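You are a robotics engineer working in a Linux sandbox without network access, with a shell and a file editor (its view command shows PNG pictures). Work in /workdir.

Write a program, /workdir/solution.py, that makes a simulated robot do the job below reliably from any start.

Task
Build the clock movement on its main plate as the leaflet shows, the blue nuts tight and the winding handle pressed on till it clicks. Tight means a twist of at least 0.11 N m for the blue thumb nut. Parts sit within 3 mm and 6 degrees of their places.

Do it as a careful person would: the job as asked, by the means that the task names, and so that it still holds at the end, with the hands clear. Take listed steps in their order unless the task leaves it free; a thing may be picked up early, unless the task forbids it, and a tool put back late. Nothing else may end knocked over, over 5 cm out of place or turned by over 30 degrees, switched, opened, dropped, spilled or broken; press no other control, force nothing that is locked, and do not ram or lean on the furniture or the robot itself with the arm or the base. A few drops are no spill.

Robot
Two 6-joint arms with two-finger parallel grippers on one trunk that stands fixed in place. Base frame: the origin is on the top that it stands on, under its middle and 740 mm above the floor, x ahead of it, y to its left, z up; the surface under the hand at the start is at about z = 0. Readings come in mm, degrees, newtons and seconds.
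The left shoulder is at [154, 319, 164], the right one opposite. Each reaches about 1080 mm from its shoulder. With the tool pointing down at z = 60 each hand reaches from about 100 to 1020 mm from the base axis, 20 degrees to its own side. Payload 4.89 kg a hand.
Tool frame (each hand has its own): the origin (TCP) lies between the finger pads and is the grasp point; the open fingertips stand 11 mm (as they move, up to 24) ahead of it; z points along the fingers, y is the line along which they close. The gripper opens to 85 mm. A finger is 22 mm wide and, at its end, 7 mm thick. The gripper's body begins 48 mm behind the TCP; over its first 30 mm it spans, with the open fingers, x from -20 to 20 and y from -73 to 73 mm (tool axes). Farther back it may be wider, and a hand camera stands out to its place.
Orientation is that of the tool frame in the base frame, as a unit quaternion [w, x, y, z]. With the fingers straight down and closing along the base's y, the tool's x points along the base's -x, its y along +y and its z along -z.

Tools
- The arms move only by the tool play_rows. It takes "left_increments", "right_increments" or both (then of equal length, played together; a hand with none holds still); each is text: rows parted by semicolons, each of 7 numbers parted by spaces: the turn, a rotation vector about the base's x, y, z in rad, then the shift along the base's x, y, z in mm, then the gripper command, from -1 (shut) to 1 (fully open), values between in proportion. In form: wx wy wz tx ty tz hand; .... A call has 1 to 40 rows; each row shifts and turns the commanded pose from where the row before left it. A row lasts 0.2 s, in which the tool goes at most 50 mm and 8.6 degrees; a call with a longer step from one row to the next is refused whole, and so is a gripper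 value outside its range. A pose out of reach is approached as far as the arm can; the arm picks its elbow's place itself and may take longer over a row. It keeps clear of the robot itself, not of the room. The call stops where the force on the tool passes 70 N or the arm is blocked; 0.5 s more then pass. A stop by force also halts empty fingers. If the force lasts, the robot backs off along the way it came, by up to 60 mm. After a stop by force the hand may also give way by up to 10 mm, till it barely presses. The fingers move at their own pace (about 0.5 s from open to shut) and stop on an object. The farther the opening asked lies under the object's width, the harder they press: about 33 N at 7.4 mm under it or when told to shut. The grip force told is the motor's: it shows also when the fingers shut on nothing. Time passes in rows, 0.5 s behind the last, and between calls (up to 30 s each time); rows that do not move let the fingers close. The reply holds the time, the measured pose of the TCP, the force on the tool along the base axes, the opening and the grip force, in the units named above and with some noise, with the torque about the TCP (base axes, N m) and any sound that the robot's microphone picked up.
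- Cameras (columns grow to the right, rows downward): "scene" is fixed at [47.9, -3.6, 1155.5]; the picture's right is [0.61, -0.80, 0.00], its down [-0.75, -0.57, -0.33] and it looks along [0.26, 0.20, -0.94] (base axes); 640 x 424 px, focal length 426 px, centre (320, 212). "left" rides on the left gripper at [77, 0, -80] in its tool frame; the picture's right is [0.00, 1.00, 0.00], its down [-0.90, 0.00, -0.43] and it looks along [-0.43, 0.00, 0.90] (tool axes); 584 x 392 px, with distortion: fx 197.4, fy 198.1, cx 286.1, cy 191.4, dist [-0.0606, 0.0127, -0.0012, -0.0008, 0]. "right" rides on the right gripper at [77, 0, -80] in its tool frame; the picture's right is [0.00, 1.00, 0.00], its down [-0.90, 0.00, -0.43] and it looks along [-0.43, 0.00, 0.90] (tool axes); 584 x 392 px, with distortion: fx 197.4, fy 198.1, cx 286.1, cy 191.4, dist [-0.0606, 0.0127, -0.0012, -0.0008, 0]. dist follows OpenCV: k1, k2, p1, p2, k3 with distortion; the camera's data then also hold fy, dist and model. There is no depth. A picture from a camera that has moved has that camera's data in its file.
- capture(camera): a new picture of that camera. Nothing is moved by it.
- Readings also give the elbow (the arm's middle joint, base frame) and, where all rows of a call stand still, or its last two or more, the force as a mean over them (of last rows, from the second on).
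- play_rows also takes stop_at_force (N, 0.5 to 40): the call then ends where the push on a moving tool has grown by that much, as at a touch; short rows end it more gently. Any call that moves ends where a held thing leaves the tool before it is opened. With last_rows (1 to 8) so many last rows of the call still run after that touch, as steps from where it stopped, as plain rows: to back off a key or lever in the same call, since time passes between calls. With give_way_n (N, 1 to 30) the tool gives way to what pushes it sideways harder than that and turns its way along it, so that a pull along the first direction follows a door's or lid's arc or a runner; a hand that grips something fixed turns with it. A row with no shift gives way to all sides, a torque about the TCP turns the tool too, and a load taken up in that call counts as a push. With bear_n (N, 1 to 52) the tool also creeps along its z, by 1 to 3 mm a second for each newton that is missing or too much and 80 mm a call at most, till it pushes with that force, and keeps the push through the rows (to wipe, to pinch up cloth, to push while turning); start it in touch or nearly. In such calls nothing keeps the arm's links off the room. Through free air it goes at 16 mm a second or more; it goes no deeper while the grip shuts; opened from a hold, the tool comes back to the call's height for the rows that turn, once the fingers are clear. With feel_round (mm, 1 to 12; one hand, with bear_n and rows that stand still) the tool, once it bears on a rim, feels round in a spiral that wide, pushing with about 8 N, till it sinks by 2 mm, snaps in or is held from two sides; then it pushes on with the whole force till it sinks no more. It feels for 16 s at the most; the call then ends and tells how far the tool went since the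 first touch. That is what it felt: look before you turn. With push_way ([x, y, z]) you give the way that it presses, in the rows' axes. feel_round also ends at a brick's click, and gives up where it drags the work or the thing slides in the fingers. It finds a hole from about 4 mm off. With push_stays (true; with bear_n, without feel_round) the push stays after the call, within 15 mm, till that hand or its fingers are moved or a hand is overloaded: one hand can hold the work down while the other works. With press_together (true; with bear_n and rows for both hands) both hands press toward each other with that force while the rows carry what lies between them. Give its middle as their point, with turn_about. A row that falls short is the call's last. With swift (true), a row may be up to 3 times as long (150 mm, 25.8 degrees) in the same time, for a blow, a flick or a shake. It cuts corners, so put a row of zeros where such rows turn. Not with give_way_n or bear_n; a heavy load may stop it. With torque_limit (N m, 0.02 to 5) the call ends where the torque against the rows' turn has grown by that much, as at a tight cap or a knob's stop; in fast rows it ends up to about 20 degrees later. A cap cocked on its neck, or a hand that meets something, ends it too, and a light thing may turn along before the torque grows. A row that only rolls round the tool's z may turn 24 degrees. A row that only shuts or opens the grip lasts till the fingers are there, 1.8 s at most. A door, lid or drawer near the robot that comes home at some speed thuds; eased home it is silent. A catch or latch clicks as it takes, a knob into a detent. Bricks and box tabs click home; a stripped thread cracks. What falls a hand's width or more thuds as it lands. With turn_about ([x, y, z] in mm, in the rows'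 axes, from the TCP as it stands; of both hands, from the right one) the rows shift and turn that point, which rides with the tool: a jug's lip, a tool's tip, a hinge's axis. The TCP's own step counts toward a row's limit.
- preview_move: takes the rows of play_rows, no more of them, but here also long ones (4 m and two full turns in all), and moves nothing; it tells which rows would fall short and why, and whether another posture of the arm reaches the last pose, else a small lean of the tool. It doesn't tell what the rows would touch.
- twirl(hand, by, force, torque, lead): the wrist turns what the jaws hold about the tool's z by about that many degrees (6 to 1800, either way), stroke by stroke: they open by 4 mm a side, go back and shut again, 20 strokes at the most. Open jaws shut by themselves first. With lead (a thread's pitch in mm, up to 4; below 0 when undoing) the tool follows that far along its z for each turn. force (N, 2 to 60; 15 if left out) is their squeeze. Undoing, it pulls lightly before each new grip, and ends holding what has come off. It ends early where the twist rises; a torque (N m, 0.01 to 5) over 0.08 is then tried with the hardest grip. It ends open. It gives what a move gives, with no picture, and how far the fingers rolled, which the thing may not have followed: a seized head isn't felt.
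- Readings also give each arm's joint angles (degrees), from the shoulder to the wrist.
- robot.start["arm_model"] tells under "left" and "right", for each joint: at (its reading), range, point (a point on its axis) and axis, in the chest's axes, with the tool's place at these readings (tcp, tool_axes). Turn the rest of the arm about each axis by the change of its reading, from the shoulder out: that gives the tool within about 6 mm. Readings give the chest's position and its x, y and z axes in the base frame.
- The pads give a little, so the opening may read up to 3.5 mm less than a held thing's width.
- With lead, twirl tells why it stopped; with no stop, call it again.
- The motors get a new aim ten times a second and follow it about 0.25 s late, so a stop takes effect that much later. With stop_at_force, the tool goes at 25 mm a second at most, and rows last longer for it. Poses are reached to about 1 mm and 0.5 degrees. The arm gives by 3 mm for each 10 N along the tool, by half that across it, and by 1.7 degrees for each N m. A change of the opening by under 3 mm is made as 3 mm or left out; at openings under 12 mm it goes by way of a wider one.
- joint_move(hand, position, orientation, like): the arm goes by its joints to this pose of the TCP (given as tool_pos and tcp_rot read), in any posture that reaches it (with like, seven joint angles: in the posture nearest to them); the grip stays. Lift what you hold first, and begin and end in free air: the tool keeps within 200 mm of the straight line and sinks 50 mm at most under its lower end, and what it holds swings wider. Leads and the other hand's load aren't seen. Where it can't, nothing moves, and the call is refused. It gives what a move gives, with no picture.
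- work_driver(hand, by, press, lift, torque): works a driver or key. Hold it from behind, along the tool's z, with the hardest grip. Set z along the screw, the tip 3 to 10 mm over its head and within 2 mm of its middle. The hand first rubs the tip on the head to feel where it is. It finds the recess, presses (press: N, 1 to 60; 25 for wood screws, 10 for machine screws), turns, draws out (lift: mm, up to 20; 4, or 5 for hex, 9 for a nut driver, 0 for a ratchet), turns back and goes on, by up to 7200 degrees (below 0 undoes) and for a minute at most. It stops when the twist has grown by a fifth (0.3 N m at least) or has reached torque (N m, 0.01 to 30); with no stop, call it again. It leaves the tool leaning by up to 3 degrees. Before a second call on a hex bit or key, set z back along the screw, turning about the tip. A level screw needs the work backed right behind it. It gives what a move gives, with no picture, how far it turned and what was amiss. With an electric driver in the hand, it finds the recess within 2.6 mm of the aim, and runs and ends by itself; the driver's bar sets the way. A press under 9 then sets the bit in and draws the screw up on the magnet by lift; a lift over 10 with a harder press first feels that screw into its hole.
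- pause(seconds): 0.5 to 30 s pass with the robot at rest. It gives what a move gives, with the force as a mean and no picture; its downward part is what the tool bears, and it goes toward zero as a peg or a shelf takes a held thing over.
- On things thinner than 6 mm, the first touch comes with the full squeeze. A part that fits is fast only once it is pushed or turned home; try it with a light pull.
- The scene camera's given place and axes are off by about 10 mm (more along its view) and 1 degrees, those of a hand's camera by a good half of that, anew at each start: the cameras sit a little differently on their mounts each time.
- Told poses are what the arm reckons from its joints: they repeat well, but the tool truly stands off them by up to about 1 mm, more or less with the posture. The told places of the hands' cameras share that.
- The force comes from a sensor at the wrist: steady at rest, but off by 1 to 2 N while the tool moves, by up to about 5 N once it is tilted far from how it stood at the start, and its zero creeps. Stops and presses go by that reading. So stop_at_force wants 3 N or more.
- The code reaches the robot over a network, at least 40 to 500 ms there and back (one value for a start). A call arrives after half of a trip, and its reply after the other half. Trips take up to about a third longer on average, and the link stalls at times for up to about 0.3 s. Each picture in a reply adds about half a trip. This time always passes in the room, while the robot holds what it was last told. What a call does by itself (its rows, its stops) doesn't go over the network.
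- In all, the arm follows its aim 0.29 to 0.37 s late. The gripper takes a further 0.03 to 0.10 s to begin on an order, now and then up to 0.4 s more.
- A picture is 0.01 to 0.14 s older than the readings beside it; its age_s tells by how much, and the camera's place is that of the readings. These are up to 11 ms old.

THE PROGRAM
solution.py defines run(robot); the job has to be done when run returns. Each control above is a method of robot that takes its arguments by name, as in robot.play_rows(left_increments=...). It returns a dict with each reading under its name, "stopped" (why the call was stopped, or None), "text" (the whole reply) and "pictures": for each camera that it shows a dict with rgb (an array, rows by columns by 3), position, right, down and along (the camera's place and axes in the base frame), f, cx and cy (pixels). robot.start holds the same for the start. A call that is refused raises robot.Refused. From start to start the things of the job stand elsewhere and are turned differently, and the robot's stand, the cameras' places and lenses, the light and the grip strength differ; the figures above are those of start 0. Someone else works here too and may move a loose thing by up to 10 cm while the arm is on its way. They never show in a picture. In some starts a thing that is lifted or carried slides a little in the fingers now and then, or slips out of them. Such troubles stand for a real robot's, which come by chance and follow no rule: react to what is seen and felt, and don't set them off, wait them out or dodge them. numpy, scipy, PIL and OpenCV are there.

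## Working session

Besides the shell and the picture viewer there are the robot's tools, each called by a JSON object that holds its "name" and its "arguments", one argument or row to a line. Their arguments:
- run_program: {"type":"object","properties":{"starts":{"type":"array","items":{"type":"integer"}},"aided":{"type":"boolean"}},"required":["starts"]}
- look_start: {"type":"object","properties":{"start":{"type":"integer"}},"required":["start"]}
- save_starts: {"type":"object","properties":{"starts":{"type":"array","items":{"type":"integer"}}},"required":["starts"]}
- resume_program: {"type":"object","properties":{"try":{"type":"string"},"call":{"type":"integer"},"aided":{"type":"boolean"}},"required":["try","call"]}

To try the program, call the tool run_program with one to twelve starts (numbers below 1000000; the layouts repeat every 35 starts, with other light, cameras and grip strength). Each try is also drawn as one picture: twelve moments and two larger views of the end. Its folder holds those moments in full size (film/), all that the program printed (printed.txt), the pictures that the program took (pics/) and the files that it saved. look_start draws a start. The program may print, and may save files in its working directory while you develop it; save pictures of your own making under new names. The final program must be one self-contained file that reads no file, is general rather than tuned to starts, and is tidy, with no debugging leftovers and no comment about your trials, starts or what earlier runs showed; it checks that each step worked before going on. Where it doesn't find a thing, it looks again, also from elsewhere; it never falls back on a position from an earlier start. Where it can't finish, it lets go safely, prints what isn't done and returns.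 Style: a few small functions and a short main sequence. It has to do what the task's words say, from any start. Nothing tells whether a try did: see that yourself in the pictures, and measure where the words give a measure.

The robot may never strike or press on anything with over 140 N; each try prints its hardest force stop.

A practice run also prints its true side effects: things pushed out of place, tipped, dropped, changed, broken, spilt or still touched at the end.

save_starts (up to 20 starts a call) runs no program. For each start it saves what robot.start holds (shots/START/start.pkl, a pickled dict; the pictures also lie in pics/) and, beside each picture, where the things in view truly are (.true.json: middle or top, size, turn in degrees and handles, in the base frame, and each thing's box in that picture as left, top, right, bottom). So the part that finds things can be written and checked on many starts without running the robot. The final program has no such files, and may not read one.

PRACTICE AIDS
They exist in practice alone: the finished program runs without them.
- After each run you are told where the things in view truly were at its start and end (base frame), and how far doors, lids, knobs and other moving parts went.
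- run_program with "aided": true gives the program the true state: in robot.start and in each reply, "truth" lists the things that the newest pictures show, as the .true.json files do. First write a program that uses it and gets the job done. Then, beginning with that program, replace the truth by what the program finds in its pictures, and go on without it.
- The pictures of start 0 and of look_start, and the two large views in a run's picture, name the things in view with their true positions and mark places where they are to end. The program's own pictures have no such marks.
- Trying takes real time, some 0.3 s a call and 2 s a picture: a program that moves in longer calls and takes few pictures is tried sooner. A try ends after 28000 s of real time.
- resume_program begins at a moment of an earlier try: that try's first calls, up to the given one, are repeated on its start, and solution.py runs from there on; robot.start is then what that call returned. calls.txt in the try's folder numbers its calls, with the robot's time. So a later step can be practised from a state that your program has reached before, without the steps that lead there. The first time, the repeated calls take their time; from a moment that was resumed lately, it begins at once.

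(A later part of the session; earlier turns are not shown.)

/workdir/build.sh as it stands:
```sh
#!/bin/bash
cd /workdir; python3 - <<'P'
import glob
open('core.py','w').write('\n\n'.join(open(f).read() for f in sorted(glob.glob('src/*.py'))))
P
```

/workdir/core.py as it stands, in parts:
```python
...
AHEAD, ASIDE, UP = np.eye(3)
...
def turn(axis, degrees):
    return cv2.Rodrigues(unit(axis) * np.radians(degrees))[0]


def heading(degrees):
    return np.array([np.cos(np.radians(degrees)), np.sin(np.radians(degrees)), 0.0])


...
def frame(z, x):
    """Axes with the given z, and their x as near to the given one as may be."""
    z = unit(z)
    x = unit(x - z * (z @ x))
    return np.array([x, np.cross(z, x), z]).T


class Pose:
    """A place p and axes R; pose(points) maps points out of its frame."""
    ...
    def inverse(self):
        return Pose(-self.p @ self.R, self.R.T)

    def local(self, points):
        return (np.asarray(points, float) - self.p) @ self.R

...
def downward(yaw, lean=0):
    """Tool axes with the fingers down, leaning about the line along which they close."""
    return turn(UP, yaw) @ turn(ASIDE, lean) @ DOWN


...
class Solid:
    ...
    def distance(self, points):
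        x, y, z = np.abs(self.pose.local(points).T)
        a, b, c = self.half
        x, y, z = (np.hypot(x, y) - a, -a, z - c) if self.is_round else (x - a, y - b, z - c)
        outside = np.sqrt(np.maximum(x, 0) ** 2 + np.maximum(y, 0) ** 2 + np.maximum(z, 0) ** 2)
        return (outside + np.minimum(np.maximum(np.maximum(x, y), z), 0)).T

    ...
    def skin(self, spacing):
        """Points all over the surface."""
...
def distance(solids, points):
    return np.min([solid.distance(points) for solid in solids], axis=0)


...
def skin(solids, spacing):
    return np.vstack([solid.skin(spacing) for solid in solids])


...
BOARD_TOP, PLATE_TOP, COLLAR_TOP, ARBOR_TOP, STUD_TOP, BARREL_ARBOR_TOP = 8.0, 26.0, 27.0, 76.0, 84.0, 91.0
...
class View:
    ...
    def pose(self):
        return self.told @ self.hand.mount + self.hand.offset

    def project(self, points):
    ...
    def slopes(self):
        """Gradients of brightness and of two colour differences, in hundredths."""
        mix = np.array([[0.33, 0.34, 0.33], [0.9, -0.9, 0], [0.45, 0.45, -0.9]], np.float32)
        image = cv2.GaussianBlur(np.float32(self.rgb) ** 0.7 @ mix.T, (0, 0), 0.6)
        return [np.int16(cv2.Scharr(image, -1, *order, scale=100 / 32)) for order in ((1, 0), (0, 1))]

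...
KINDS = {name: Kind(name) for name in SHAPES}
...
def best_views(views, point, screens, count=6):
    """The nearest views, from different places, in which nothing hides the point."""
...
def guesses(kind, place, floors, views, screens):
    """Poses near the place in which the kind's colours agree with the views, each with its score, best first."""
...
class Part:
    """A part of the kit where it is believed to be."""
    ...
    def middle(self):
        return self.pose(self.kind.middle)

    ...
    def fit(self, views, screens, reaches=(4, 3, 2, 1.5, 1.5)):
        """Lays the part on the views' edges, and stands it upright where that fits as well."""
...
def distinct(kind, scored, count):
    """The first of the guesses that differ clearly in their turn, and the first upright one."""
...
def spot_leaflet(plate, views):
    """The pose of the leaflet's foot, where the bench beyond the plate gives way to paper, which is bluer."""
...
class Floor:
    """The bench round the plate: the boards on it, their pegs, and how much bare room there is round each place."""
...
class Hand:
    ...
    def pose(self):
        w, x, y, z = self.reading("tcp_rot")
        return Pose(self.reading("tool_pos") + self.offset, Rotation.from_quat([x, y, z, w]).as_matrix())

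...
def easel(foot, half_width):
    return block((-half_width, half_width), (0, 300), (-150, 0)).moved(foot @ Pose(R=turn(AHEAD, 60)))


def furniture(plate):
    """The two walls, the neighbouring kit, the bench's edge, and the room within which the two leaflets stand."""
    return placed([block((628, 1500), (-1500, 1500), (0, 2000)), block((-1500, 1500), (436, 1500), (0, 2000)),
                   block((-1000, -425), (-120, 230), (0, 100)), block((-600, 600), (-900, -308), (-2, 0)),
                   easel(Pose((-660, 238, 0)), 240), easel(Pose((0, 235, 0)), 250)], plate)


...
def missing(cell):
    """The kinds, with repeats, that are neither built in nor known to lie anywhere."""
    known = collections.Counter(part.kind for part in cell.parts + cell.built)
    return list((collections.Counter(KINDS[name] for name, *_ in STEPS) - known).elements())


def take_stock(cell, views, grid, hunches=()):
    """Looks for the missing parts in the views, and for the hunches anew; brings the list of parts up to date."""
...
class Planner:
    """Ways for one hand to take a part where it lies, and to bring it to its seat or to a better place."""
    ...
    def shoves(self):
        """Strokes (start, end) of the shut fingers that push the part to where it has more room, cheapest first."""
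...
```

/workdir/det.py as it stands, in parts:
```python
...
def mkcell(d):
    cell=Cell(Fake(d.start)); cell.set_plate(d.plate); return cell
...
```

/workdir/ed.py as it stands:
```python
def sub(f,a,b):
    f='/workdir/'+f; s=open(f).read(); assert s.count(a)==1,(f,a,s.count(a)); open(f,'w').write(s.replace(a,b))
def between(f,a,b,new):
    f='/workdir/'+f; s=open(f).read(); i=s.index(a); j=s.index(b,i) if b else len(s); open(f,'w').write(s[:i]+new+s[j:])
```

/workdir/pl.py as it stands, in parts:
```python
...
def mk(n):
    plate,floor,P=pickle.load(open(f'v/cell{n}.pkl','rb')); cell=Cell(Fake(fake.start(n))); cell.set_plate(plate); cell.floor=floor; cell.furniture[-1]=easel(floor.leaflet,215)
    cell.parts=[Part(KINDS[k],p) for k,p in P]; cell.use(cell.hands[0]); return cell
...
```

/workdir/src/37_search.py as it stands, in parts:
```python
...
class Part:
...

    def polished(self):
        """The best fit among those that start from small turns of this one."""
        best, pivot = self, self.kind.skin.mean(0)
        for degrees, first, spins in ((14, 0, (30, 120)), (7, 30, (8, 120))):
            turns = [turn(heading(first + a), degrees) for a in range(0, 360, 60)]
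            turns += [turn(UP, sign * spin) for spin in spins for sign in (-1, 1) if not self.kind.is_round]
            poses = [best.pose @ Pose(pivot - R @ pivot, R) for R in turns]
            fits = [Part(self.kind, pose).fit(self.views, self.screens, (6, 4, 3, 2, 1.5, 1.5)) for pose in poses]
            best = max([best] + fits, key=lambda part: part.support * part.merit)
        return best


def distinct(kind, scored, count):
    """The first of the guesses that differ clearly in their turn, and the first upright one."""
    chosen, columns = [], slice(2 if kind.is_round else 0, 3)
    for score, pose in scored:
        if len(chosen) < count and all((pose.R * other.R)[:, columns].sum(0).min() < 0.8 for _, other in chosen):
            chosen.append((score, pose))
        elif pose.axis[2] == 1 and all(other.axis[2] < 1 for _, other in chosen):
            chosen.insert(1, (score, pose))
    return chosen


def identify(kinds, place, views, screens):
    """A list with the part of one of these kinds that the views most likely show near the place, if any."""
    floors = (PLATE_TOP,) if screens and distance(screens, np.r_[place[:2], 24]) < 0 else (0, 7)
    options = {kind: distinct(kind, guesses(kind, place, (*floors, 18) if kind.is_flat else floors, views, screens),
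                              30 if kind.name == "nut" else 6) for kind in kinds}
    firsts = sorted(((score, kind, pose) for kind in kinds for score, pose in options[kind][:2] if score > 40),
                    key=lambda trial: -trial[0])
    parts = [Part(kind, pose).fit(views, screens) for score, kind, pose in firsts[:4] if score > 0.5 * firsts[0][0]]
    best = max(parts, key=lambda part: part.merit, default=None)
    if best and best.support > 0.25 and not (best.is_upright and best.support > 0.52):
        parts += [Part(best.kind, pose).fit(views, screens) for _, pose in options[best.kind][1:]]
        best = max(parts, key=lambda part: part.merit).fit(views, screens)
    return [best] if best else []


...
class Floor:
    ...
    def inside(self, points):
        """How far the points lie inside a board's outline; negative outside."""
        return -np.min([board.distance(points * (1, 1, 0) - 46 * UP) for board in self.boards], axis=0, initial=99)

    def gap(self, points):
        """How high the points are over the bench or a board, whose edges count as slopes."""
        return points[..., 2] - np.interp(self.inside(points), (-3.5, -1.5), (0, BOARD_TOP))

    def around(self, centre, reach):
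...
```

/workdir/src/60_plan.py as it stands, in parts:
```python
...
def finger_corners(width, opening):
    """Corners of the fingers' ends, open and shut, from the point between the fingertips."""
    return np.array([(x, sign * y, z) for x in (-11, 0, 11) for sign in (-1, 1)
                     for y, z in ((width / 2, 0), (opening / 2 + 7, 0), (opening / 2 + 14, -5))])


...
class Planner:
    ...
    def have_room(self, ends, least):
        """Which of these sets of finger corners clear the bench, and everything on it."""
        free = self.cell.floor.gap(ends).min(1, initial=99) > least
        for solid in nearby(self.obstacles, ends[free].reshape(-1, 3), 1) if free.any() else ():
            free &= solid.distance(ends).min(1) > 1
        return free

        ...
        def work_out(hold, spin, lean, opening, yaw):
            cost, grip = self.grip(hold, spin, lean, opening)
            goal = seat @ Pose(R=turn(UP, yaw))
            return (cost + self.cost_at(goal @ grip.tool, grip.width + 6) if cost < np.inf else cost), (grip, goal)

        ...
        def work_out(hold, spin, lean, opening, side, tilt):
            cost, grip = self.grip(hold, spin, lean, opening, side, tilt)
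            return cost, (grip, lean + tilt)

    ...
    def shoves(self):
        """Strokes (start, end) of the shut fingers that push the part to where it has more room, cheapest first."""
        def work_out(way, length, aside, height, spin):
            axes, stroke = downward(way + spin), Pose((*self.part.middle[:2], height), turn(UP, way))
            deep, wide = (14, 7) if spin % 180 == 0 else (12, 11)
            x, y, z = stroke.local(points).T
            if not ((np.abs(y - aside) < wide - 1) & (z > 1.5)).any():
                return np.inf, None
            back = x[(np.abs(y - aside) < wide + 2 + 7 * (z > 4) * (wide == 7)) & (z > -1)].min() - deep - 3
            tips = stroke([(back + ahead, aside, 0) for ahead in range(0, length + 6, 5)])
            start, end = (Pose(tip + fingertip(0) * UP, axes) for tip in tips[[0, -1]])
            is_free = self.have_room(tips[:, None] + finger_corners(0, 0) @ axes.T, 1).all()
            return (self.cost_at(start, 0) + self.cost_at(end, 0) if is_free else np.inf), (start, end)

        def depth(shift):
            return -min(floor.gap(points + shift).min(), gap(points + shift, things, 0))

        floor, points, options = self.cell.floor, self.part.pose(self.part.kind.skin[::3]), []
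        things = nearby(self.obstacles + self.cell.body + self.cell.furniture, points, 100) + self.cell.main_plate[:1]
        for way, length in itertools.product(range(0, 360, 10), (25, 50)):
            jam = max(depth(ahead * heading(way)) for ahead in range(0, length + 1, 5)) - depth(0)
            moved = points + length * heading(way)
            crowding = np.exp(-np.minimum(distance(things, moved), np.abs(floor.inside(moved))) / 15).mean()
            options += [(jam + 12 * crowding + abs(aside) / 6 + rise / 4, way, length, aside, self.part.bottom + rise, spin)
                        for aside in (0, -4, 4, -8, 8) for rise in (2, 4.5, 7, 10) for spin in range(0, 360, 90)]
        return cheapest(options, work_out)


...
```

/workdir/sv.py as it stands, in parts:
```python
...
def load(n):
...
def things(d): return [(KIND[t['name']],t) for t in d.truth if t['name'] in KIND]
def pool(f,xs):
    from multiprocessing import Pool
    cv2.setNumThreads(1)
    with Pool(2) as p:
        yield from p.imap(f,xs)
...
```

```bash
cd /workdir && export OMP_NUM_THREADS=1 OPENBLAS_NUM_THREADS=1 && cat sv.py | head -40; cat > t2.py <<'E'
from det import *
import core
def one(n):
    d=load(n); cell=mkcell(d); V=[v for v in d.views if v.tag in('cal','survey')]
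    cell.floor=Floor(cell.plate,V); cell.furniture[-1]=easel(spot_leaflet(cell.plate,V),215)
    out=[]; idf=core.identify; hs=core.hot_spots
    def id2(kinds,place,views,screens):
        r=idf(kinds,place,views,screens); out.append('%s %d %s'%(cell.plate.local(place).round(),len(views),['%s t%d su%.2f pu%.2f sc%d'%(p.kind.name,p.pose.tilt,p.support,p.purity,p.score) for p in r])); return r
    def hs2(*a):
        r=hs(*a); out.append('spots %d'%len(r)); return r
    core.identify=id2; core.hot_spots=hs2
    take_stock(cell,V,cell.floor.grid)
    out.append(str([(k,cell.plate.local(t['centre']).round()) for k,t in things(d) if KINDS[k] in missing(cell)]))
    return '\n'.join(out)
for r in pool(one,[23,7]): print(r,'\n')
E
python3 t2.py
```

```text
"""load survey data"""
from dv import *
def load(n):
    f=sorted(glob.glob(f'runs/0[12]*_start{n}/survey.pkl'))[-1]; d=pickle.load(open(f,'rb')); H={}
    for s,(a,b,c,e) in d['hands'].items():
        h=fakehand(); h.mount=Pose(a,b); h.plate=Pose(c,e); h.side=s; H[s]=h
    V=[]
    for cam,pic,p,R,w,tag in d['log']:
        h=H[cam]; h.pose=Pose(p,R); h.width=w; v=View(pic,h); v.tag=tag; V.append(v)
    for h in H.values(): h.offset=(H['left'].plate.p-h.plate.p)*(1,1,0)-h.plate.p[2]*UP
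    return types.SimpleNamespace(views=V,hands=H,truth=d['truth'],start=d['start'],plate=H['left'].plate+H['left'].offset)
KIND={'mainspring barrel':'barrel','centre wheel':'centre','third wheel':'third','fourth wheel':'fourth','escape wheel':'escape','pallet fork':'fork','balance wheel':'balance','ratchet wheel':'ratchet','barrel bridge':'barrel bridge','train bridge':'train bridge','brass pillar':'pillar','blue thumb nut':'nut','winding handle':'handle'}
def things(d): return [(KIND[t['name']],t) for t in d.truth if t['name'] in KIND]
def pool(f,xs):
    from multiprocessing import Pool
    cv2.setNumThreads(1)
    with Pool(2) as p:
        yield from p.imap(f,xs)
def depthmap(v,solids,grow=0.):
    D=np.full(v.rgb.shape[:2],np.inf,np.float32); L=np.full(D.shape,-1)
    if not hasattr(v,'allrays'): v.allrays=v.rays(np.dstack(np.meshgrid(np.arange(584),np.arange(392)))).astype(np.float32)
    for s in solids:
        c=s.pose((s.half+grow)*np.array(list(itertools.product((-1,1),repeat=3))))
        if (v.pose.local(c)[:,2]<20).any(): w=np.s_[:,:]
        else:
            px=v.project(c); a=np.clip(px.min(0).astype(int)-6,0,v.size); b=np.clip(px.max(0).astype(int)+7,0,v.size); w=np.s_[a[1]:b[1],a[0]:b[0]]
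            if (b<=a).any(): continue
        e=s.entry(v.pose.p,v.allrays[w],grow); m=e<D[w]; D[w][m]=e[m]; L[w][m]=-2 if s.colour is None else s.colour
    return D,L
BODY=STAND+[drum(156,0,235,at=(60,y)) for y in(420,-420)]
def evim(v):
    e=v.evidence/230.; col=np.array([[0,220,255],[0,0,255],[255,255,255],[255,80,0]],float)
    m=e.max(-1,keepdims=True); return np.uint8(np.clip(np.where(m>0,60+col[e.argmax(-1)]*m*.8,60+60*m),0,255))
spots 114
[  -9. -158.    6.] 6 ['barrel t0 su0.62 pu2.16 sc4548']
[ 81. 109.  38.] 6 ['pillar t0 su0.69 pu1.74 sc638']
[-132.  -20.   27.] 6 ['centre t28 su0.55 pu1.71 sc1369']
[ 216. -125.   16.] 6 ['pillar t78 su0.30 pu1.57 sc783']
[  12. -113.    6.] 6 ['nut t0 su0.79 pu2.21 sc629']
[-123.   58.   27.] 6 ['pillar t0 su0.75 pu1.67 sc651']
[216.  28.  16.] 6 ['pillar t72 su0.33 pu1.92 sc857']
[-348.   40.   27.] 6 ['escape t0 su0.49 pu1.69 sc667']
[135. -59.   6.] 6 ['nut t0 su0.77 pu2.24 sc643']
[ -27. -101.    6.] 6 ['nut t0 su0.80 pu2.23 sc628']
[-327.  229.    6.] 6 ['ratchet t0 su0.67 pu2.03 sc852']
[ 72. 145.  16.] 6 ['nut t0 su0.68 pu1.75 sc499']
[228. -77.  16.] 6 ['train bridge t0 su0.64 pu1.49 sc2249']
[-258. -197.   27.] 6 ['third t0 su0.67 pu1.34 sc897']
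[-27.  82.   6.] 6 ['pillar t0 su0.70 pu1.68 sc658']
[-69. 217.  16.] 6 ['pillar t0 su0.63 pu1.54 sc696']
[267. 109.  16.] 5 ['barrel bridge t3 su0.32 pu1.16 sc1207']
[-228.   61.   38.] 6 ['fourth t0 su0.62 pu1.77 sc1160']
[117. 253.  27.] 6 []
[-93.  52.   6.] 4 ['fork t81 su0.33 pu0.93 sc189']
[ 78. 256.  27.] 6 []
[312. 190.  38.] 3 ['handle t114 su0.44 pu1.41 sc302']
[-153.  160.   38.] 6 ['fork t0 su0.56 pu1.25 sc448']
[-192.  -71.   38.] 6 ['balance t0 su0.53 pu0.84 sc845']
[-306.  403.   38.] 3 ['balance t114 su0.07 pu1.32 sc365']
[-282.  403.   38.] 3 ['balance t113 su0.08 pu1.30 sc367']
[-90. 241.  27.] 6 ['fork t87 su0.23 pu0.95 sc211']
[-24.  55.   6.] 2 ['fork t94 su0.32 pu1.28 sc233']
[-150.  241.   27.] 6 ['ratchet t38 su0.43 pu1.57 sc35']
[-408.   76.   27.] 4 []
spots 76
[216.  28.  16.] 6 ['handle t94 su0.19 pu1.69 sc636']
[267. 109.  16.] 5 ['barrel bridge t3 su0.32 pu1.16 sc1207']
[117. 253.  27.] 6 []
[ 78. 256.  27.] 6 []
[312. 190.  38.] 3 ['handle t114 su0.44 pu1.41 sc302']
[-306.  403.   38.] 3 []
[-282.  403.   38.] 3 []
[-63. 241.  38.] 6 []
[-150.  241.   27.] 6 []
[-408.   76.   27.] 4 []
[('barrel bridge', array([242.,  69.,  20.]))] 

spots 118
[-189.  -35.   38.] 6 ['centre t0 su0.61 pu1.98 sc1617']
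[165.  -8.  27.] 6 ['pillar t0 su0.65 pu1.81 sc546']
[-276. -110.    6.] 6 ['barrel t10 su0.63 pu1.92 sc3627']
[141. 124.   6.] 6 ['handle t100 su0.63 pu1.73 sc1129']
[-114.   13.   27.] 6 ['escape t0 su0.50 pu1.58 sc774']
[ 24. 148.  38.] 6 ['pillar t0 su0.72 pu1.88 sc825']
[243.   4.  16.] 6 ['pillar t77 su0.34 pu1.85 sc831']
[-33. -83.  16.] 6 ['nut t89 su0.64 pu2.13 sc513']
[111. -20.  38.] 6 ['pillar t0 su0.64 pu1.34 sc366']
[  36. -119.    6.] 6 ['nut t0 su0.80 pu2.26 sc648']
[267.  28.  16.] 6 ['barrel bridge t0 su0.27 pu1.11 sc1128']
[27. 67. 38.] 6 ['pillar t0 su0.72 pu1.34 sc415']
[ 69. 196.  16.] 6 ['nut t0 su0.77 pu1.96 sc562']
[-339.  -11.    6.] 6 ['ratchet t18 su0.64 pu2.14 sc1040']
[297.  82.  16.] 5 ['barrel bridge t0 su0.25 pu1.17 sc1327']
[-282.   16.   38.] 6 ['third t0 su0.61 pu1.50 sc1135']
[ 234. -146.   16.] 6 ['pillar t89 su0.37 pu1.57 sc757']
[-51.  79.  16.] 6 ['nut t0 su0.68 pu1.54 sc393']
[ 237. -128.   16.] 5 ['pillar t81 su0.33 pu1.39 sc650']
[102. -50.   6.] 6 ['fork t94 su0.22 pu0.86 sc141']
[-120. -131.   38.] 6 ['balance t0 su0.54 pu1.11 sc1144']
[-0. 64.  6.] 6 ['fourth t77 su0.18 pu0.88 sc171']
[ 249. -101.   16.] 5 ['train bridge t0 su0.56 pu1.48 sc2489']
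[-285.  115.   38.] 6 ['fourth t0 su0.61 pu1.71 sc1163']
[-324.  172.   37.] 6 ['fork t0 su0.57 pu1.31 sc373']
[150. 250.  27.] 6 []
[111. 253.  27.] 6 []
[-90.  16.   6.] 3 ['fork t135 su0.36 pu0.78 sc97']
[102.   7.   6.] 6 ['fork t69 su0.18 pu0.94 sc133']
[-87.   1.   6.] 3 ['fork t135 su0.44 pu0.64 sc93']
spots 73
[243.   4.  16.] 6 ['barrel bridge t0 su0.23 pu0.89 sc924']
[267.  28.  16.] 6 ['barrel bridge t0 su0.27 pu1.11 sc1128']
[297.  82.  16.] 5 ['barrel bridge t0 su0.25 pu1.17 sc1327']
[150. 250.  27.] 6 []
[111. 253.  27.] 6 []
[ -9. 241.  38.] 6 []
[-27. 244.  38.] 6 []
[ 552. -101.   39.] 2 []
[552. -74.  39.] 4 []
[('barrel bridge', array([269.,  45.,  20.]))] 
```

```bash
cd /workdir && export OMP_NUM_THREADS=1 OPENBLAS_NUM_THREADS=1 && cat > t2.py <<'E'
from det import *
import core
def one(a):
    n,name,spots=a
    d=load(n); cell=mkcell(d); V=[v for v in d.views if v.tag in('cal','survey')]
    cell.floor=Floor(cell.plate,V); cell.furniture[-1]=easel(spot_leaflet(cell.plate,V),215)
    dis=core.discover; core.discover=lambda *a:(S.append(a[3]),[])[1]; S=[]
    take_stock(cell,V,cell.floor.grid); screens=S[0]; out=[]; kind=KINDS[name]
    t=[t for k,t in things(d) if k==name][0]; out.append(str(t))
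    for s in spots:
        p=cell.plate(s) if s else np.array(t['centre']); views=best_views(V,p,screens); sc=[x for x in screens if x.distance(p)<80]
        out.append('spot %s views %s'%(p.round(),[int(np.linalg.norm(v.pose.p-p)) for v in views]))
        for score,pose in distinct(kind,guesses(kind,p,(0,7,18) if kind.is_flat else (0,7),views,sc),6):
            q=Part(kind,pose).fit(views,sc)
            out.append('  %d %s yaw %d t%d -> %s yaw %d t%d su %.2f merit %d'%(score,pose(kind.middle).round(),np.degrees(np.arctan2(pose.R[1,0],pose.R[0,0])),pose.tilt,q.middle.round(),np.degrees(np.arctan2(q.pose.R[1,0],q.pose.R[0,0])),q.pose.tilt,q.support,q.merit))
    core.discover=dis
    return '\n'.join(out)
for r in pool(one,[(7,'barrel bridge',[(267,28,16),None]),(23,'barrel bridge',[(267,109,16),None]),(5,'centre',[None]),(34,'third',[None])]): print(r,'\n')
E
python3 t2.py
```

```text
{'name': 'barrel bridge', 'centre': [337.0, -199.0, 20.0], 'size': [73.0, 110.0, 4.0], 'yaw': -93.0, 'tilt': 0, 'foot_top_z': [18.0, 22.0]}
spot [ 320. -197.   16.] views [217, 230, 306, 316, 364, 395]
  1247 [ 346. -202.   20.] yaw -87 t0 -> [ 344. -200.   20.] yaw -85 t3 su 0.28 merit 317
  262 [ 315. -202.   20.] yaw 88 t0 -> [ 313. -201.   20.] yaw 88 t0 su 0.18 merit 102
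  -351 [ 315. -223.   20.] yaw 48 t0 -> [ 315. -224.   18.] yaw 47 t5 su 0.18 merit -12
  -363 [ 315. -166.   20.] yaw -127 t0 -> [ 315. -167.   20.] yaw -127 t0 su 0.14 merit -74
  -556 [ 341. -228.   20.] yaw 128 t0 -> [ 340. -228.   20.] yaw 129 t0 su 0.15 merit -110
  -886 [ 351. -218.    9.] yaw -48 t0 -> [ 353. -218.    9.] yaw -45 t0 su 0.12 merit -109
spot [ 337. -199.   20.] views [209, 221, 310, 312, 402, 415]
  1503 [ 342. -199.   20.] yaw -87 t0 -> [ 341. -199.   19.] yaw -88 t5 su 0.34 merit 620
  444 [ 311. -199.   20.] yaw 88 t0 -> [ 312. -199.   20.] yaw 87 t0 su 0.21 merit 172
  -127 [ 311. -168.    9.] yaw -127 t0 -> [ 312. -169.    9.] yaw -127 t0 su 0.16 merit 6
  -183 [ 311. -225.   20.] yaw 48 t0 -> [ 311. -224.   19.] yaw 46 t3 su 0.17 merit -23
  -395 [ 332. -230.   20.] yaw 128 t0 -> [ 329. -231.   20.] yaw 128 t3 su 0.21 merit -55
  -797 [ 353. -209.   20.] yaw -48 t0 -> [ 351. -209.   19.] yaw -48 t6 su 0.15 merit -100 

{'name': 'barrel bridge', 'centre': [362.0, -271.0, 20.0], 'size': [73.0, 110.0, 4.0], 'yaw': -91.0, 'tilt': 0, 'foot_top_z': [18.0, 22.0]}
spot [ 402. -296.   16.] views [198, 340, 429, 438, 445]
  1120 [ 371. -275.   20.] yaw -87 t0 -> [ 371. -275.   18.] yaw -87 t3 su 0.30 merit 345
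  -80 [ 417. -281.   20.] yaw -48 t0 -> [ 419. -282.   20.] yaw -50 t6 su 0.17 merit -23
  -137 [ 412. -322.   20.] yaw 88 t0 -> [ 414. -323.   20.] yaw 87 t0 su 0.31 merit 15
  -560 [ 376. -301.   20.] yaw 128 t0 -> [ 375. -301.   20.] yaw 123 t0 su 0.20 merit -114
  -696 [ 417. -265.   20.] yaw -8 t0 -> [ 417. -264.   21.] yaw -8 t3 su 0.13 merit -89
  -752 [ 371. -327.   20.] yaw 48 t0 -> [ 370. -328.   19.] yaw 48 t5 su 0.21 merit -116
spot [ 362. -271.   20.] views [196, 297, 302, 388, 401, 403]
  1484 [ 362. -271.   20.] yaw -87 t0 -> [ 362. -270.   20.] yaw -90 t0 su 0.67 merit 1665
  280 [ 331. -271.   20.] yaw 88 t0 -> [ 330. -270.   20.] yaw 86 t0 su 0.22 merit 131
  -104 [ 336. -297.   20.] yaw 48 t0 -> [ 336. -296.   20.] yaw 45 t3 su 0.27 merit 85
  -628 [ 378. -302.   20.] yaw 128 t0 -> [ 377. -303.   20.] yaw 126 t0 su 0.17 merit -78
  -668 [ 393. -281.   20.] yaw -48 t0 -> [ 392. -283.   20.] yaw -47 t0 su 0.17 merit -110
  -1015 [ 336. -240.   20.] yaw -127 t0 -> [ 336. -239.   20.] yaw -127 t0 su 0.18 merit -205 

{'name': 'centre wheel', 'centre': [175.0, -116.0, 18.0], 'size': [51.0, 49.0, 42.0], 'yaw': 5.0, 'tilt': 46, 'foot_top_z': [-18.0, 54.0]}
spot [ 175. -116.   18.] views [137, 183, 195, 204, 213, 222]
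  1003 [ 177. -116.   20.] yaw -10 t52 -> [ 176. -117.   18.] yaw -8 t50 su 0.36 merit 501
  172 [ 167. -120.   21.] yaw 0 t0 -> [ 167. -121.   21.] yaw 0 t6 su 0.17 merit 40
  662 [ 179. -114.   25.] yaw -60 t92 -> [ 179. -113.   26.] yaw -63 t93 su 0.21 merit 151
  516 [ 173. -118.   21.] yaw -89 t128 -> [ 173. -118.   19.] yaw -90 t128 su 0.22 merit 110
  450 [ 179. -122.   31.] yaw 134 t108 -> [ 179. -123.   31.] yaw 133 t107 su 0.15 merit 64
  443 [ 169. -110.   21.] yaw -8 t55 -> [ 169. -109.   22.] yaw -9 t57 su 0.16 merit 79
  441 [ 169. -129.   24.] yaw -9 t110 -> [ 169. -129.   25.] yaw -8 t109 su 0.15 merit 71 

{'name': 'third wheel', 'centre': [284.0, 93.0, 21.0], 'size': [44.0, 43.0, 42.0], 'yaw': -49.0, 'tilt': 0, 'foot_top_z': [0.0, 42.0]}
spot [284.  93.  21.] views [189, 190, 220, 231, 248, 257]
  96 [282.  95.  21.] yaw 0 t0 -> [283.  94.  21.] yaw -10 t0 su 0.67 merit 136
  82 [280.  85.  25.] yaw -10 t51 -> [279.  87.  24.] yaw -10 t49 su 0.32 merit 14
  55 [273.  91.  27.] yaw -23 t69 -> [273.  91.  27.] yaw -22 t69 su 0.25 merit 18
  47 [295.  97.  29.] yaw -153 t116 -> [295.  97.  29.] yaw -155 t118 su 0.23 merit 5
  37 [294.  91.  29.] yaw 69 t89 -> [294.  91.  28.] yaw 71 t90 su 0.26 merit 10
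  31 [290. 104.  29.] yaw -44 t118 -> [289. 105.  28.] yaw -44 t119 su 0.23 merit 13 
```

```bash
cd /workdir && export OMP_NUM_THREADS=1 OPENBLAS_NUM_THREADS=1 && cat > e1.py <<'E'
from ed import *
f='src/37_search.py'
between(f,'    def polished(self):','def distinct(','''    def polished(self):
        """The best fit among those that start from small changes of this one."""
        best, kind, pivot = self, self.kind, Pose(self.kind.skin.mean(0))
        for size, first, spins in ((14, 0, (30, 120)), (7, 30, (8, 120))):
            ways, start = [heading(first + a) for a in range(0, 360, 60)], best.pose @ pivot
            if kind.is_flat:
                start = Pose(start.p, frame(UP, start.R[:, 0]))
                changes = [Pose(size / 2 * way, turn(UP, sign * size / 4)) for way in ways for sign in (-1, 1)]
            else:
                changes = [Pose(R=turn(way, size)) for way in ways]
                changes += [Pose(R=turn(UP, sign * spin)) for spin in spins for sign in (-1, 1) if not kind.is_round]
            fits = [Part(kind, start @ change @ pivot.inverse()).fit(self.views, self.screens, (6, 4, 3, 2, 1.5, 1.5))
                    for change in changes]
            best = max([best] + fits, key=lambda part: part.support * part.merit)
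        return best


''')
sub(f,'''    if best and best.support > 0.25 and not (best.is_upright and best.support > 0.52):
        parts += [Part(best.kind, pose).fit(views, screens) for _, pose in options[best.kind][1:]]
        best = max(parts, key=lambda part: part.merit).fit(views, screens)
''','''    if best and best.support > 0.22 and not (best.is_upright and best.support > 0.52):
        parts += [Part(best.kind, pose).fit(views, screens) for _, pose in options[best.kind][1:]]
        best = max(parts, key=lambda part: part.merit).fit(views, screens)
        best = best.polished() if best.score > 400 and best.support < 0.48 else best
''')
E
cat ed.py; python3 e1.py && ./build.sh && python3 det.py 5 7 23 34 18 0 1 6
```

```text
def sub(f,a,b):
    f='/workdir/'+f; s=open(f).read(); assert s.count(a)==1,(f,a,s.count(a)); open(f,'w').write(s.replace(a,b))
def between(f,a,b,new):
    f='/workdir/'+f; s=open(f).read(); i=s.index(a); j=s.index(b,i) if b else len(s); open(f,'w').write(s[:i]+new+s[j:])
[  4. 246.  -0.]1.0 5 86s pegs 12 MISS [] BAD [] X ['nut t88 0.61', 'handle t102 0.47']
[ 34. 244.   0.]-1.5 7 49s pegs 9 MISS [] BAD [] X ['handle t100 0.63']
[  4. 243.  -0.]0.0 23 35s pegs 12 MISS [] BAD [] X ['handle t102 0.46']
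[ 32. 244.   0.]1.0 34 43s pegs 11 MISS ['third'] BAD ['third@284,93 rank [0]'] X ['handle t91 0.60', 'nut t89 0.64']
[  2. 242.  -0.]0.5 18 34s pegs 11 MISS ['pillar'] BAD ['pillar@255,174 rank [0]'] X ['handle t108 0.56', 'nut t17 0.70']
[ -4. 243.  -0.]1.0 0 31s pegs 11 MISS [] BAD [] X []
[ 66. 236.  -0.]1.5 1 44s pegs 20 MISS [] BAD [] X ['handle t102 0.59']
[  2. 242.   0.]0.5 6 36s pegs 12 MISS [] BAD [] X ['handle t101 0.58', 'nut t88 0.61']
```

```bash
cd /workdir && export OMP_NUM_THREADS=1 OPENBLAS_NUM_THREADS=1 && cat > t2.py <<'E'
from pl import *
np.set_printoptions(precision=1,suppress=True)
cell=mk(34); part=[p for p in cell.parts if p.kind.name=='handle'][0]
cell.parts=[part]
print(part.middle,part.pose.R,cell.plate.p,[ (b.pose.p,b.half,np.degrees(np.arctan2(b.pose.R[1,0],b.pose.R[0,0]))) for b in cell.floor.boards])
for h in cell.hands:
    t=time.time()
    for c,(a,b) in itertools.islice(Planner(cell,h,part).shoves(),5): print(h.side,'%.1f'%c,a.p,b.p-a.p,a.R[:2,1])
    print(time.time()-t)
d=load(34); V=best_views(d.views,part.middle,[],4)
ims=[]
for v in V:
    px=v.project(part.middle).astype(int); im=cv2.getRectSubPix(v.rgb,(110,110),tuple(map(float,px))); ims.append(cv2.resize(im,None,fx=3,fy=3,interpolation=cv2.INTER_CUBIC))
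cv2.imwrite('v/m.png',np.hstack(ims)[...,::-1])
E
python3 t2.py
```

```text
[379.7  51.1   5.9] [[-0.8 -0.2 -0.6]
 [ 0.6  0.1 -0.8]
 [ 0.2 -1.  -0. ]] [291.4 -29.4   0. ] [(array([ 296.3, -298.1,  -46. ]), array([ 91.5, 144.4,  54. ]), np.float64(69.5)), (array([353.7, 371.2, -46. ]), array([142.2,  20.3,  54. ]), np.float64(0.0)), (array([354.9, 205.7, -46. ]), array([ 90.7, 141.9,  54. ]), np.float64(89.0)), (array([447.4, -28.2, -46. ]), array([ 56.8, 116.9,  54. ]), np.float64(1.5000000000000002))]
left 8.6 [360.9  77.3  34.4] [ 42.1 -35.4   0. ] [-0.8  0.6]
left 8.8 [360.9  77.3  34.4] [ 42.1 -35.4   0. ] [ 0.8 -0.6]
left 9.8 [367.7  77.8  34.4] [ 35.4 -42.1   0. ] [-0.6  0.8]
left 10.2 [367.7  77.8  34.4] [ 35.4 -42.1   0. ] [ 0.6 -0.8]
left 10.7 [374.7  75.7  34.4] [ 27.5 -47.6   0. ] [-0.5  0.9]
0.8378772735595703
right 8.2 [360.9  77.3  34.4] [ 42.1 -35.4   0. ] [-0.8  0.6]
right 9.4 [367.7  77.8  34.4] [ 35.4 -42.1   0. ] [-0.6  0.8]
right 10.4 [374.7  75.7  34.4] [ 27.5 -47.6   0. ] [-0.5  0.9]
right 10.7 [386.5  35.7  34.4] [-9.6 54.2  0. ] [-0.2  1. ]
right 11.1 [390.4  36.4  34.4] [-9.6 54.2  0. ] [-0.2  1. ]
0.9884781837463379
```

View /workdir/v/m.png

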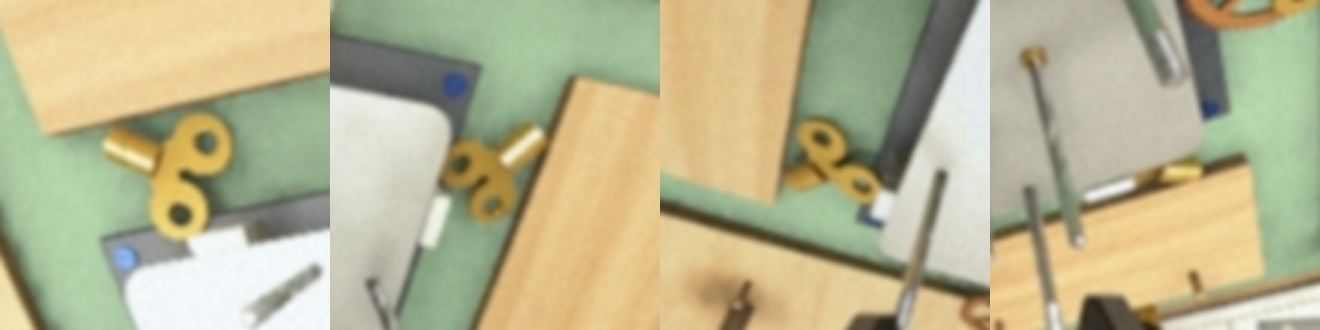

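```bash
cd /workdir && export OMP_NUM_THREADS=1 OPENBLAS_NUM_THREADS=1 && cat > e1.py <<'E'
from ed import *
f='src/60_plan.py'
sub(f,'''            options += [(jam + 12 * crowding + abs(aside) / 6 + rise / 4, way, length, aside, self.part.bottom + rise, spin)
                        for aside in (0, -4, 4, -8, 8) for rise in (2, 4.5, 7, 10) for spin in range(0, 360, 90)]
''','''            options += [(2 * jam + 12 * crowding + abs(aside) / 6 + rise / 4, way, length, aside, rise, spin)
                        for aside in range(-8, 9) for rise in (1.5, 4, 7, 10) for spin in range(0, 360, 90)]
''')
sub(f,'''        def work_out(way, length, aside, height, spin):
            axes, stroke = downward(way + spin), Pose((*self.part.middle[:2], height), turn(UP, way))
''','''        def work_out(way, length, aside, rise, spin):
            axes, stroke = downward(way + spin), Pose((*self.part.middle[:2], points[:, 2].min() + rise), turn(UP, way))
''')
sub(f,"& (z > 1.5)).any()","& (z > 2)).any()")
sub(f,"finger_corners(0, 0) @ axes.T, 1).all()","finger_corners(0, 0) @ axes.T, 0.2).all()")
E
python3 e1.py && ./build.sh && sed -i '/^d=load/,$d' t2.py && python3 t2.py
```

```text
[379.7  51.1   5.9] [[-0.8 -0.2 -0.6]
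 [ 0.6  0.1 -0.8]
 [ 0.2 -1.  -0. ]] [291.4 -29.4   0. ] [(array([ 296.3, -298.1,  -46. ]), array([ 91.5, 144.4,  54. ]), np.float64(69.5)), (array([353.7, 371.2, -46. ]), array([142.2,  20.3,  54. ]), np.float64(0.0)), (array([354.9, 205.7, -46. ]), array([ 90.7, 141.9,  54. ]), np.float64(89.0)), (array([447.4, -28.2, -46. ]), array([ 56.8, 116.9,  54. ]), np.float64(1.5000000000000002))]
left 11.7 [378.7  81.4  32.4] [  0. -30.   0.] [ 1. -0.]
left 11.9 [377.7  82.5  29.4] [  0. -30.   0.] [ 1. -0.]
left 12.0 [377.7  81.4  32.4] [  0. -30.   0.] [ 1. -0.]
left 12.2 [376.7  82.5  29.4] [  0. -30.   0.] [ 1. -0.]
left 12.3 [376.7  81.4  32.4] [  0. -30.   0.] [ 1. -0.]
2.987579822540283
right 11.6 [378.7  81.4  32.4] [  0. -30.   0.] [-1.  0.]
right 11.8 [377.7  82.5  29.4] [  0. -30.   0.] [-1.  0.]
right 11.9 [377.7  81.4  32.4] [  0. -30.   0.] [-1.  0.]
right 12.1 [376.7  82.5  29.4] [  0. -30.   0.] [-1.  0.]
right 12.3 [376.7  81.4  32.4] [  0. -30.   0.] [-1.  0.]
3.046344041824341
```

```bash
cd /workdir && export OMP_NUM_THREADS=1 OPENBLAS_NUM_THREADS=1 && cat >> t2.py <<'E'
import core
ch=core.cheapest
def ch2(options,wo):
    for way in (70,80,90,100,110,270):
      for L in (25,50):
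        O=sorted(o for o in options if o[1]==way and o[2]==L); R=[(o[0]+wo(*o[1:])[0],o) for o in O]; print(way,L,'first %.1f'%O[0][0],min(R))
    return []
core.cheapest=ch2
Planner(cell,cell.hands[0],part).shoves()
E
python3 t2.py | tail -12
```

```text
70 25 first 9.4 (np.float64(inf), (np.float64(9.434811912784145), 70, 25, 0, 1.5, 0))
70 50 first 8.1 (np.float64(inf), (np.float64(8.126389474048286), 70, 50, 0, 1.5, 0))
80 25 first 9.6 (np.float64(inf), (np.float64(9.647699787770069), 80, 25, 0, 1.5, 0))
80 50 first 8.1 (np.float64(inf), (np.float64(8.135473374492438), 80, 50, 0, 1.5, 0))
90 25 first 9.0 (np.float64(14.763659807197048), (np.float64(11.169557415865414), 90, 25, 5, 7, 270))
90 50 first 7.5 (np.float64(13.286839988472847), (np.float64(9.686201467980638), 90, 50, 5, 7, 270))
100 25 first 8.5 (np.float64(inf), (np.float64(8.471748382053232), 100, 25, 0, 1.5, 0))
100 50 first 6.9 (np.float64(inf), (np.float64(6.872286969054234), 100, 50, 0, 1.5, 0))
110 25 first 8.3 (np.float64(inf), (np.float64(8.251257948321058), 110, 25, 0, 1.5, 0))
110 50 first 7.0 (np.float64(inf), (np.float64(7.007164239942295), 110, 50, 0, 1.5, 0))
270 25 first 8.7 (np.float64(11.679176164712395), (np.float64(10.27650519365882), 270, 25, -1, 7, 0))
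270 50 first 8.5 (np.float64(14.324814262582603), (np.float64(10.724449558142917), 270, 50, -5, 7, 90))
```

```bash
cd /workdir && export OMP_NUM_THREADS=1 OPENBLAS_NUM_THREADS=1 && cat > e1.py <<'E'
from ed import *
sub('src/37_search.py','''    def gap(self, points):
        """How high the points are over the bench or a board, whose edges count as slopes."""
        return points[..., 2] - np.interp(self.inside(points), (-3.5, -1.5), (0, BOARD_TOP))
''','''    def gap(self, points, margin):
        """How high the points are over the bench or a board, which counts as wider by the margin."""
        return points[..., 2] - np.interp(self.inside(points) + margin, (-1, 1), (0, BOARD_TOP))
''')
f='src/60_plan.py'
sub(f,"self.cell.floor.gap(ends).min","self.cell.floor.gap(ends, 3.5 * least).min")
sub(f,"floor.gap(points + shift).min()","floor.gap(points + shift, 0).min()")
E
python3 e1.py && ./build.sh && python3 t2.py | tail -24; python3 pl.py 34 9 | cut -c1-700
```

```text
left 11.2 [379.7  82.5  29.4] [  0. -30.   0.] [ 1. -0.]
left 11.4 [379.7  81.4  32.4] [  0. -30.   0.] [ 1. -0.]
left 11.5 [380.7  82.7  32.4] [  0. -30.   0.] [ 1. -0.]
left 11.5 [376.7  26.3  32.4] [ 0. 55.  0.] [0. 1.]
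left 11.5 [378.7  82.5  29.4] [  0. -30.   0.] [ 1. -0.]
3.0025384426116943
right 11.1 [379.7  82.5  29.4] [  0. -30.   0.] [-1.  0.]
right 11.3 [379.7  81.4  32.4] [  0. -30.   0.] [-1.  0.]
right 11.4 [380.7  82.7  32.4] [  0. -30.   0.] [-1.  0.]
right 11.4 [378.7  82.5  29.4] [  0. -30.   0.] [-1.  0.]
right 11.6 [376.7  26.3  32.4] [ 0. 55.  0.] [0. 1.]
3.0648305416107178
70 25 first 10.0 (np.float64(inf), (np.float64(10.045876950423112), 70, 25, 0, 1.5, 0))
70 50 first 8.7 (np.float64(inf), (np.float64(8.737454511687254), 70, 50, 0, 1.5, 0))
80 25 first 10.0 (np.float64(inf), (np.float64(9.953626054836747), 80, 25, 0, 1.5, 0))
80 50 first 8.4 (np.float64(inf), (np.float64(8.441399641559116), 80, 50, 0, 1.5, 0))
90 25 first 9.0 (np.float64(12.563659138008703), (np.float64(10.08622408253208), 90, 25, 3, 4, 270))
90 50 first 7.5 (np.float64(11.522422599142416), (np.float64(9.352868134647304), 90, 50, 3, 7, 270))
100 25 first 8.5 (np.float64(14.733999644411552), (np.float64(11.013415048719898), 100, 25, 7, 7, 270))
100 50 first 6.9 (np.float64(inf), (np.float64(6.872286969054234), 100, 50, 0, 1.5, 0))
110 25 first 8.3 (np.float64(inf), (np.float64(8.251257948321058), 110, 25, 0, 1.5, 0))
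110 50 first 7.0 (np.float64(inf), (np.float64(7.007164239942295), 110, 50, 0, 1.5, 0))
270 25 first 8.7 (np.float64(11.153818180994854), (np.float64(9.359838526992155), 270, 25, 0, 4, 0))
270 50 first 8.5 (np.float64(12.56079625017182), (np.float64(10.391116224809583), 270, 50, -3, 7, 90))
34 37s (2.8, 'fork') nut@221,-5L t0>0 w17 s10/9 c5 | nut@380,-112R t89>90 w17 s9/9 c13 | nut@409,-284R t90>0 w17 s59/30 c6 | hand@379,51R t91>91 w39 s39/39 c20 | hand@103,126R t91>98 w10 s12/7 c14 | hand@136,12R t98>0 w39 s48/50 c8
9 40s (3.0, 'train bridge') bala@335,9R t53>0 w40 s23/30 c3 | pill@326,-41R t46>0 w11 s16/30 c5 | pill@320,160R t88>88 w44 s19/19 c16 | pill@63,191R t88>0 w11 s38/50 c6 | trai@193,-241R t0>0 w10 s30/30 c4 | nut@326,63R t87>90 w17 s7/9 c13 | nut@63,191R t90>0 w17 s50/39 c9 | nut@464,-26R t90>90 w17 s0/0 c13 | nut@380,-180R t90>0 w17 s50/39 c9 | hand@84,8L t102>102 w17 s39/39 c22 | hand@47,-162L t102>98 w10 s3/1 c13 | hand@95,-87L t98>0 w39 s48/50 c9
```

```bash
cd /workdir && echo '{}' > dev.json && cat solution.py && free -m
```

```text
import sys; sys.path.insert(0,'/workdir')
def run(robot):
    import harness; harness.main(robot)
               total        used        free      shared  buff/cache   available
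Mem:            3984         359        3272          13         585        3624
Swap:              0           0           0
```

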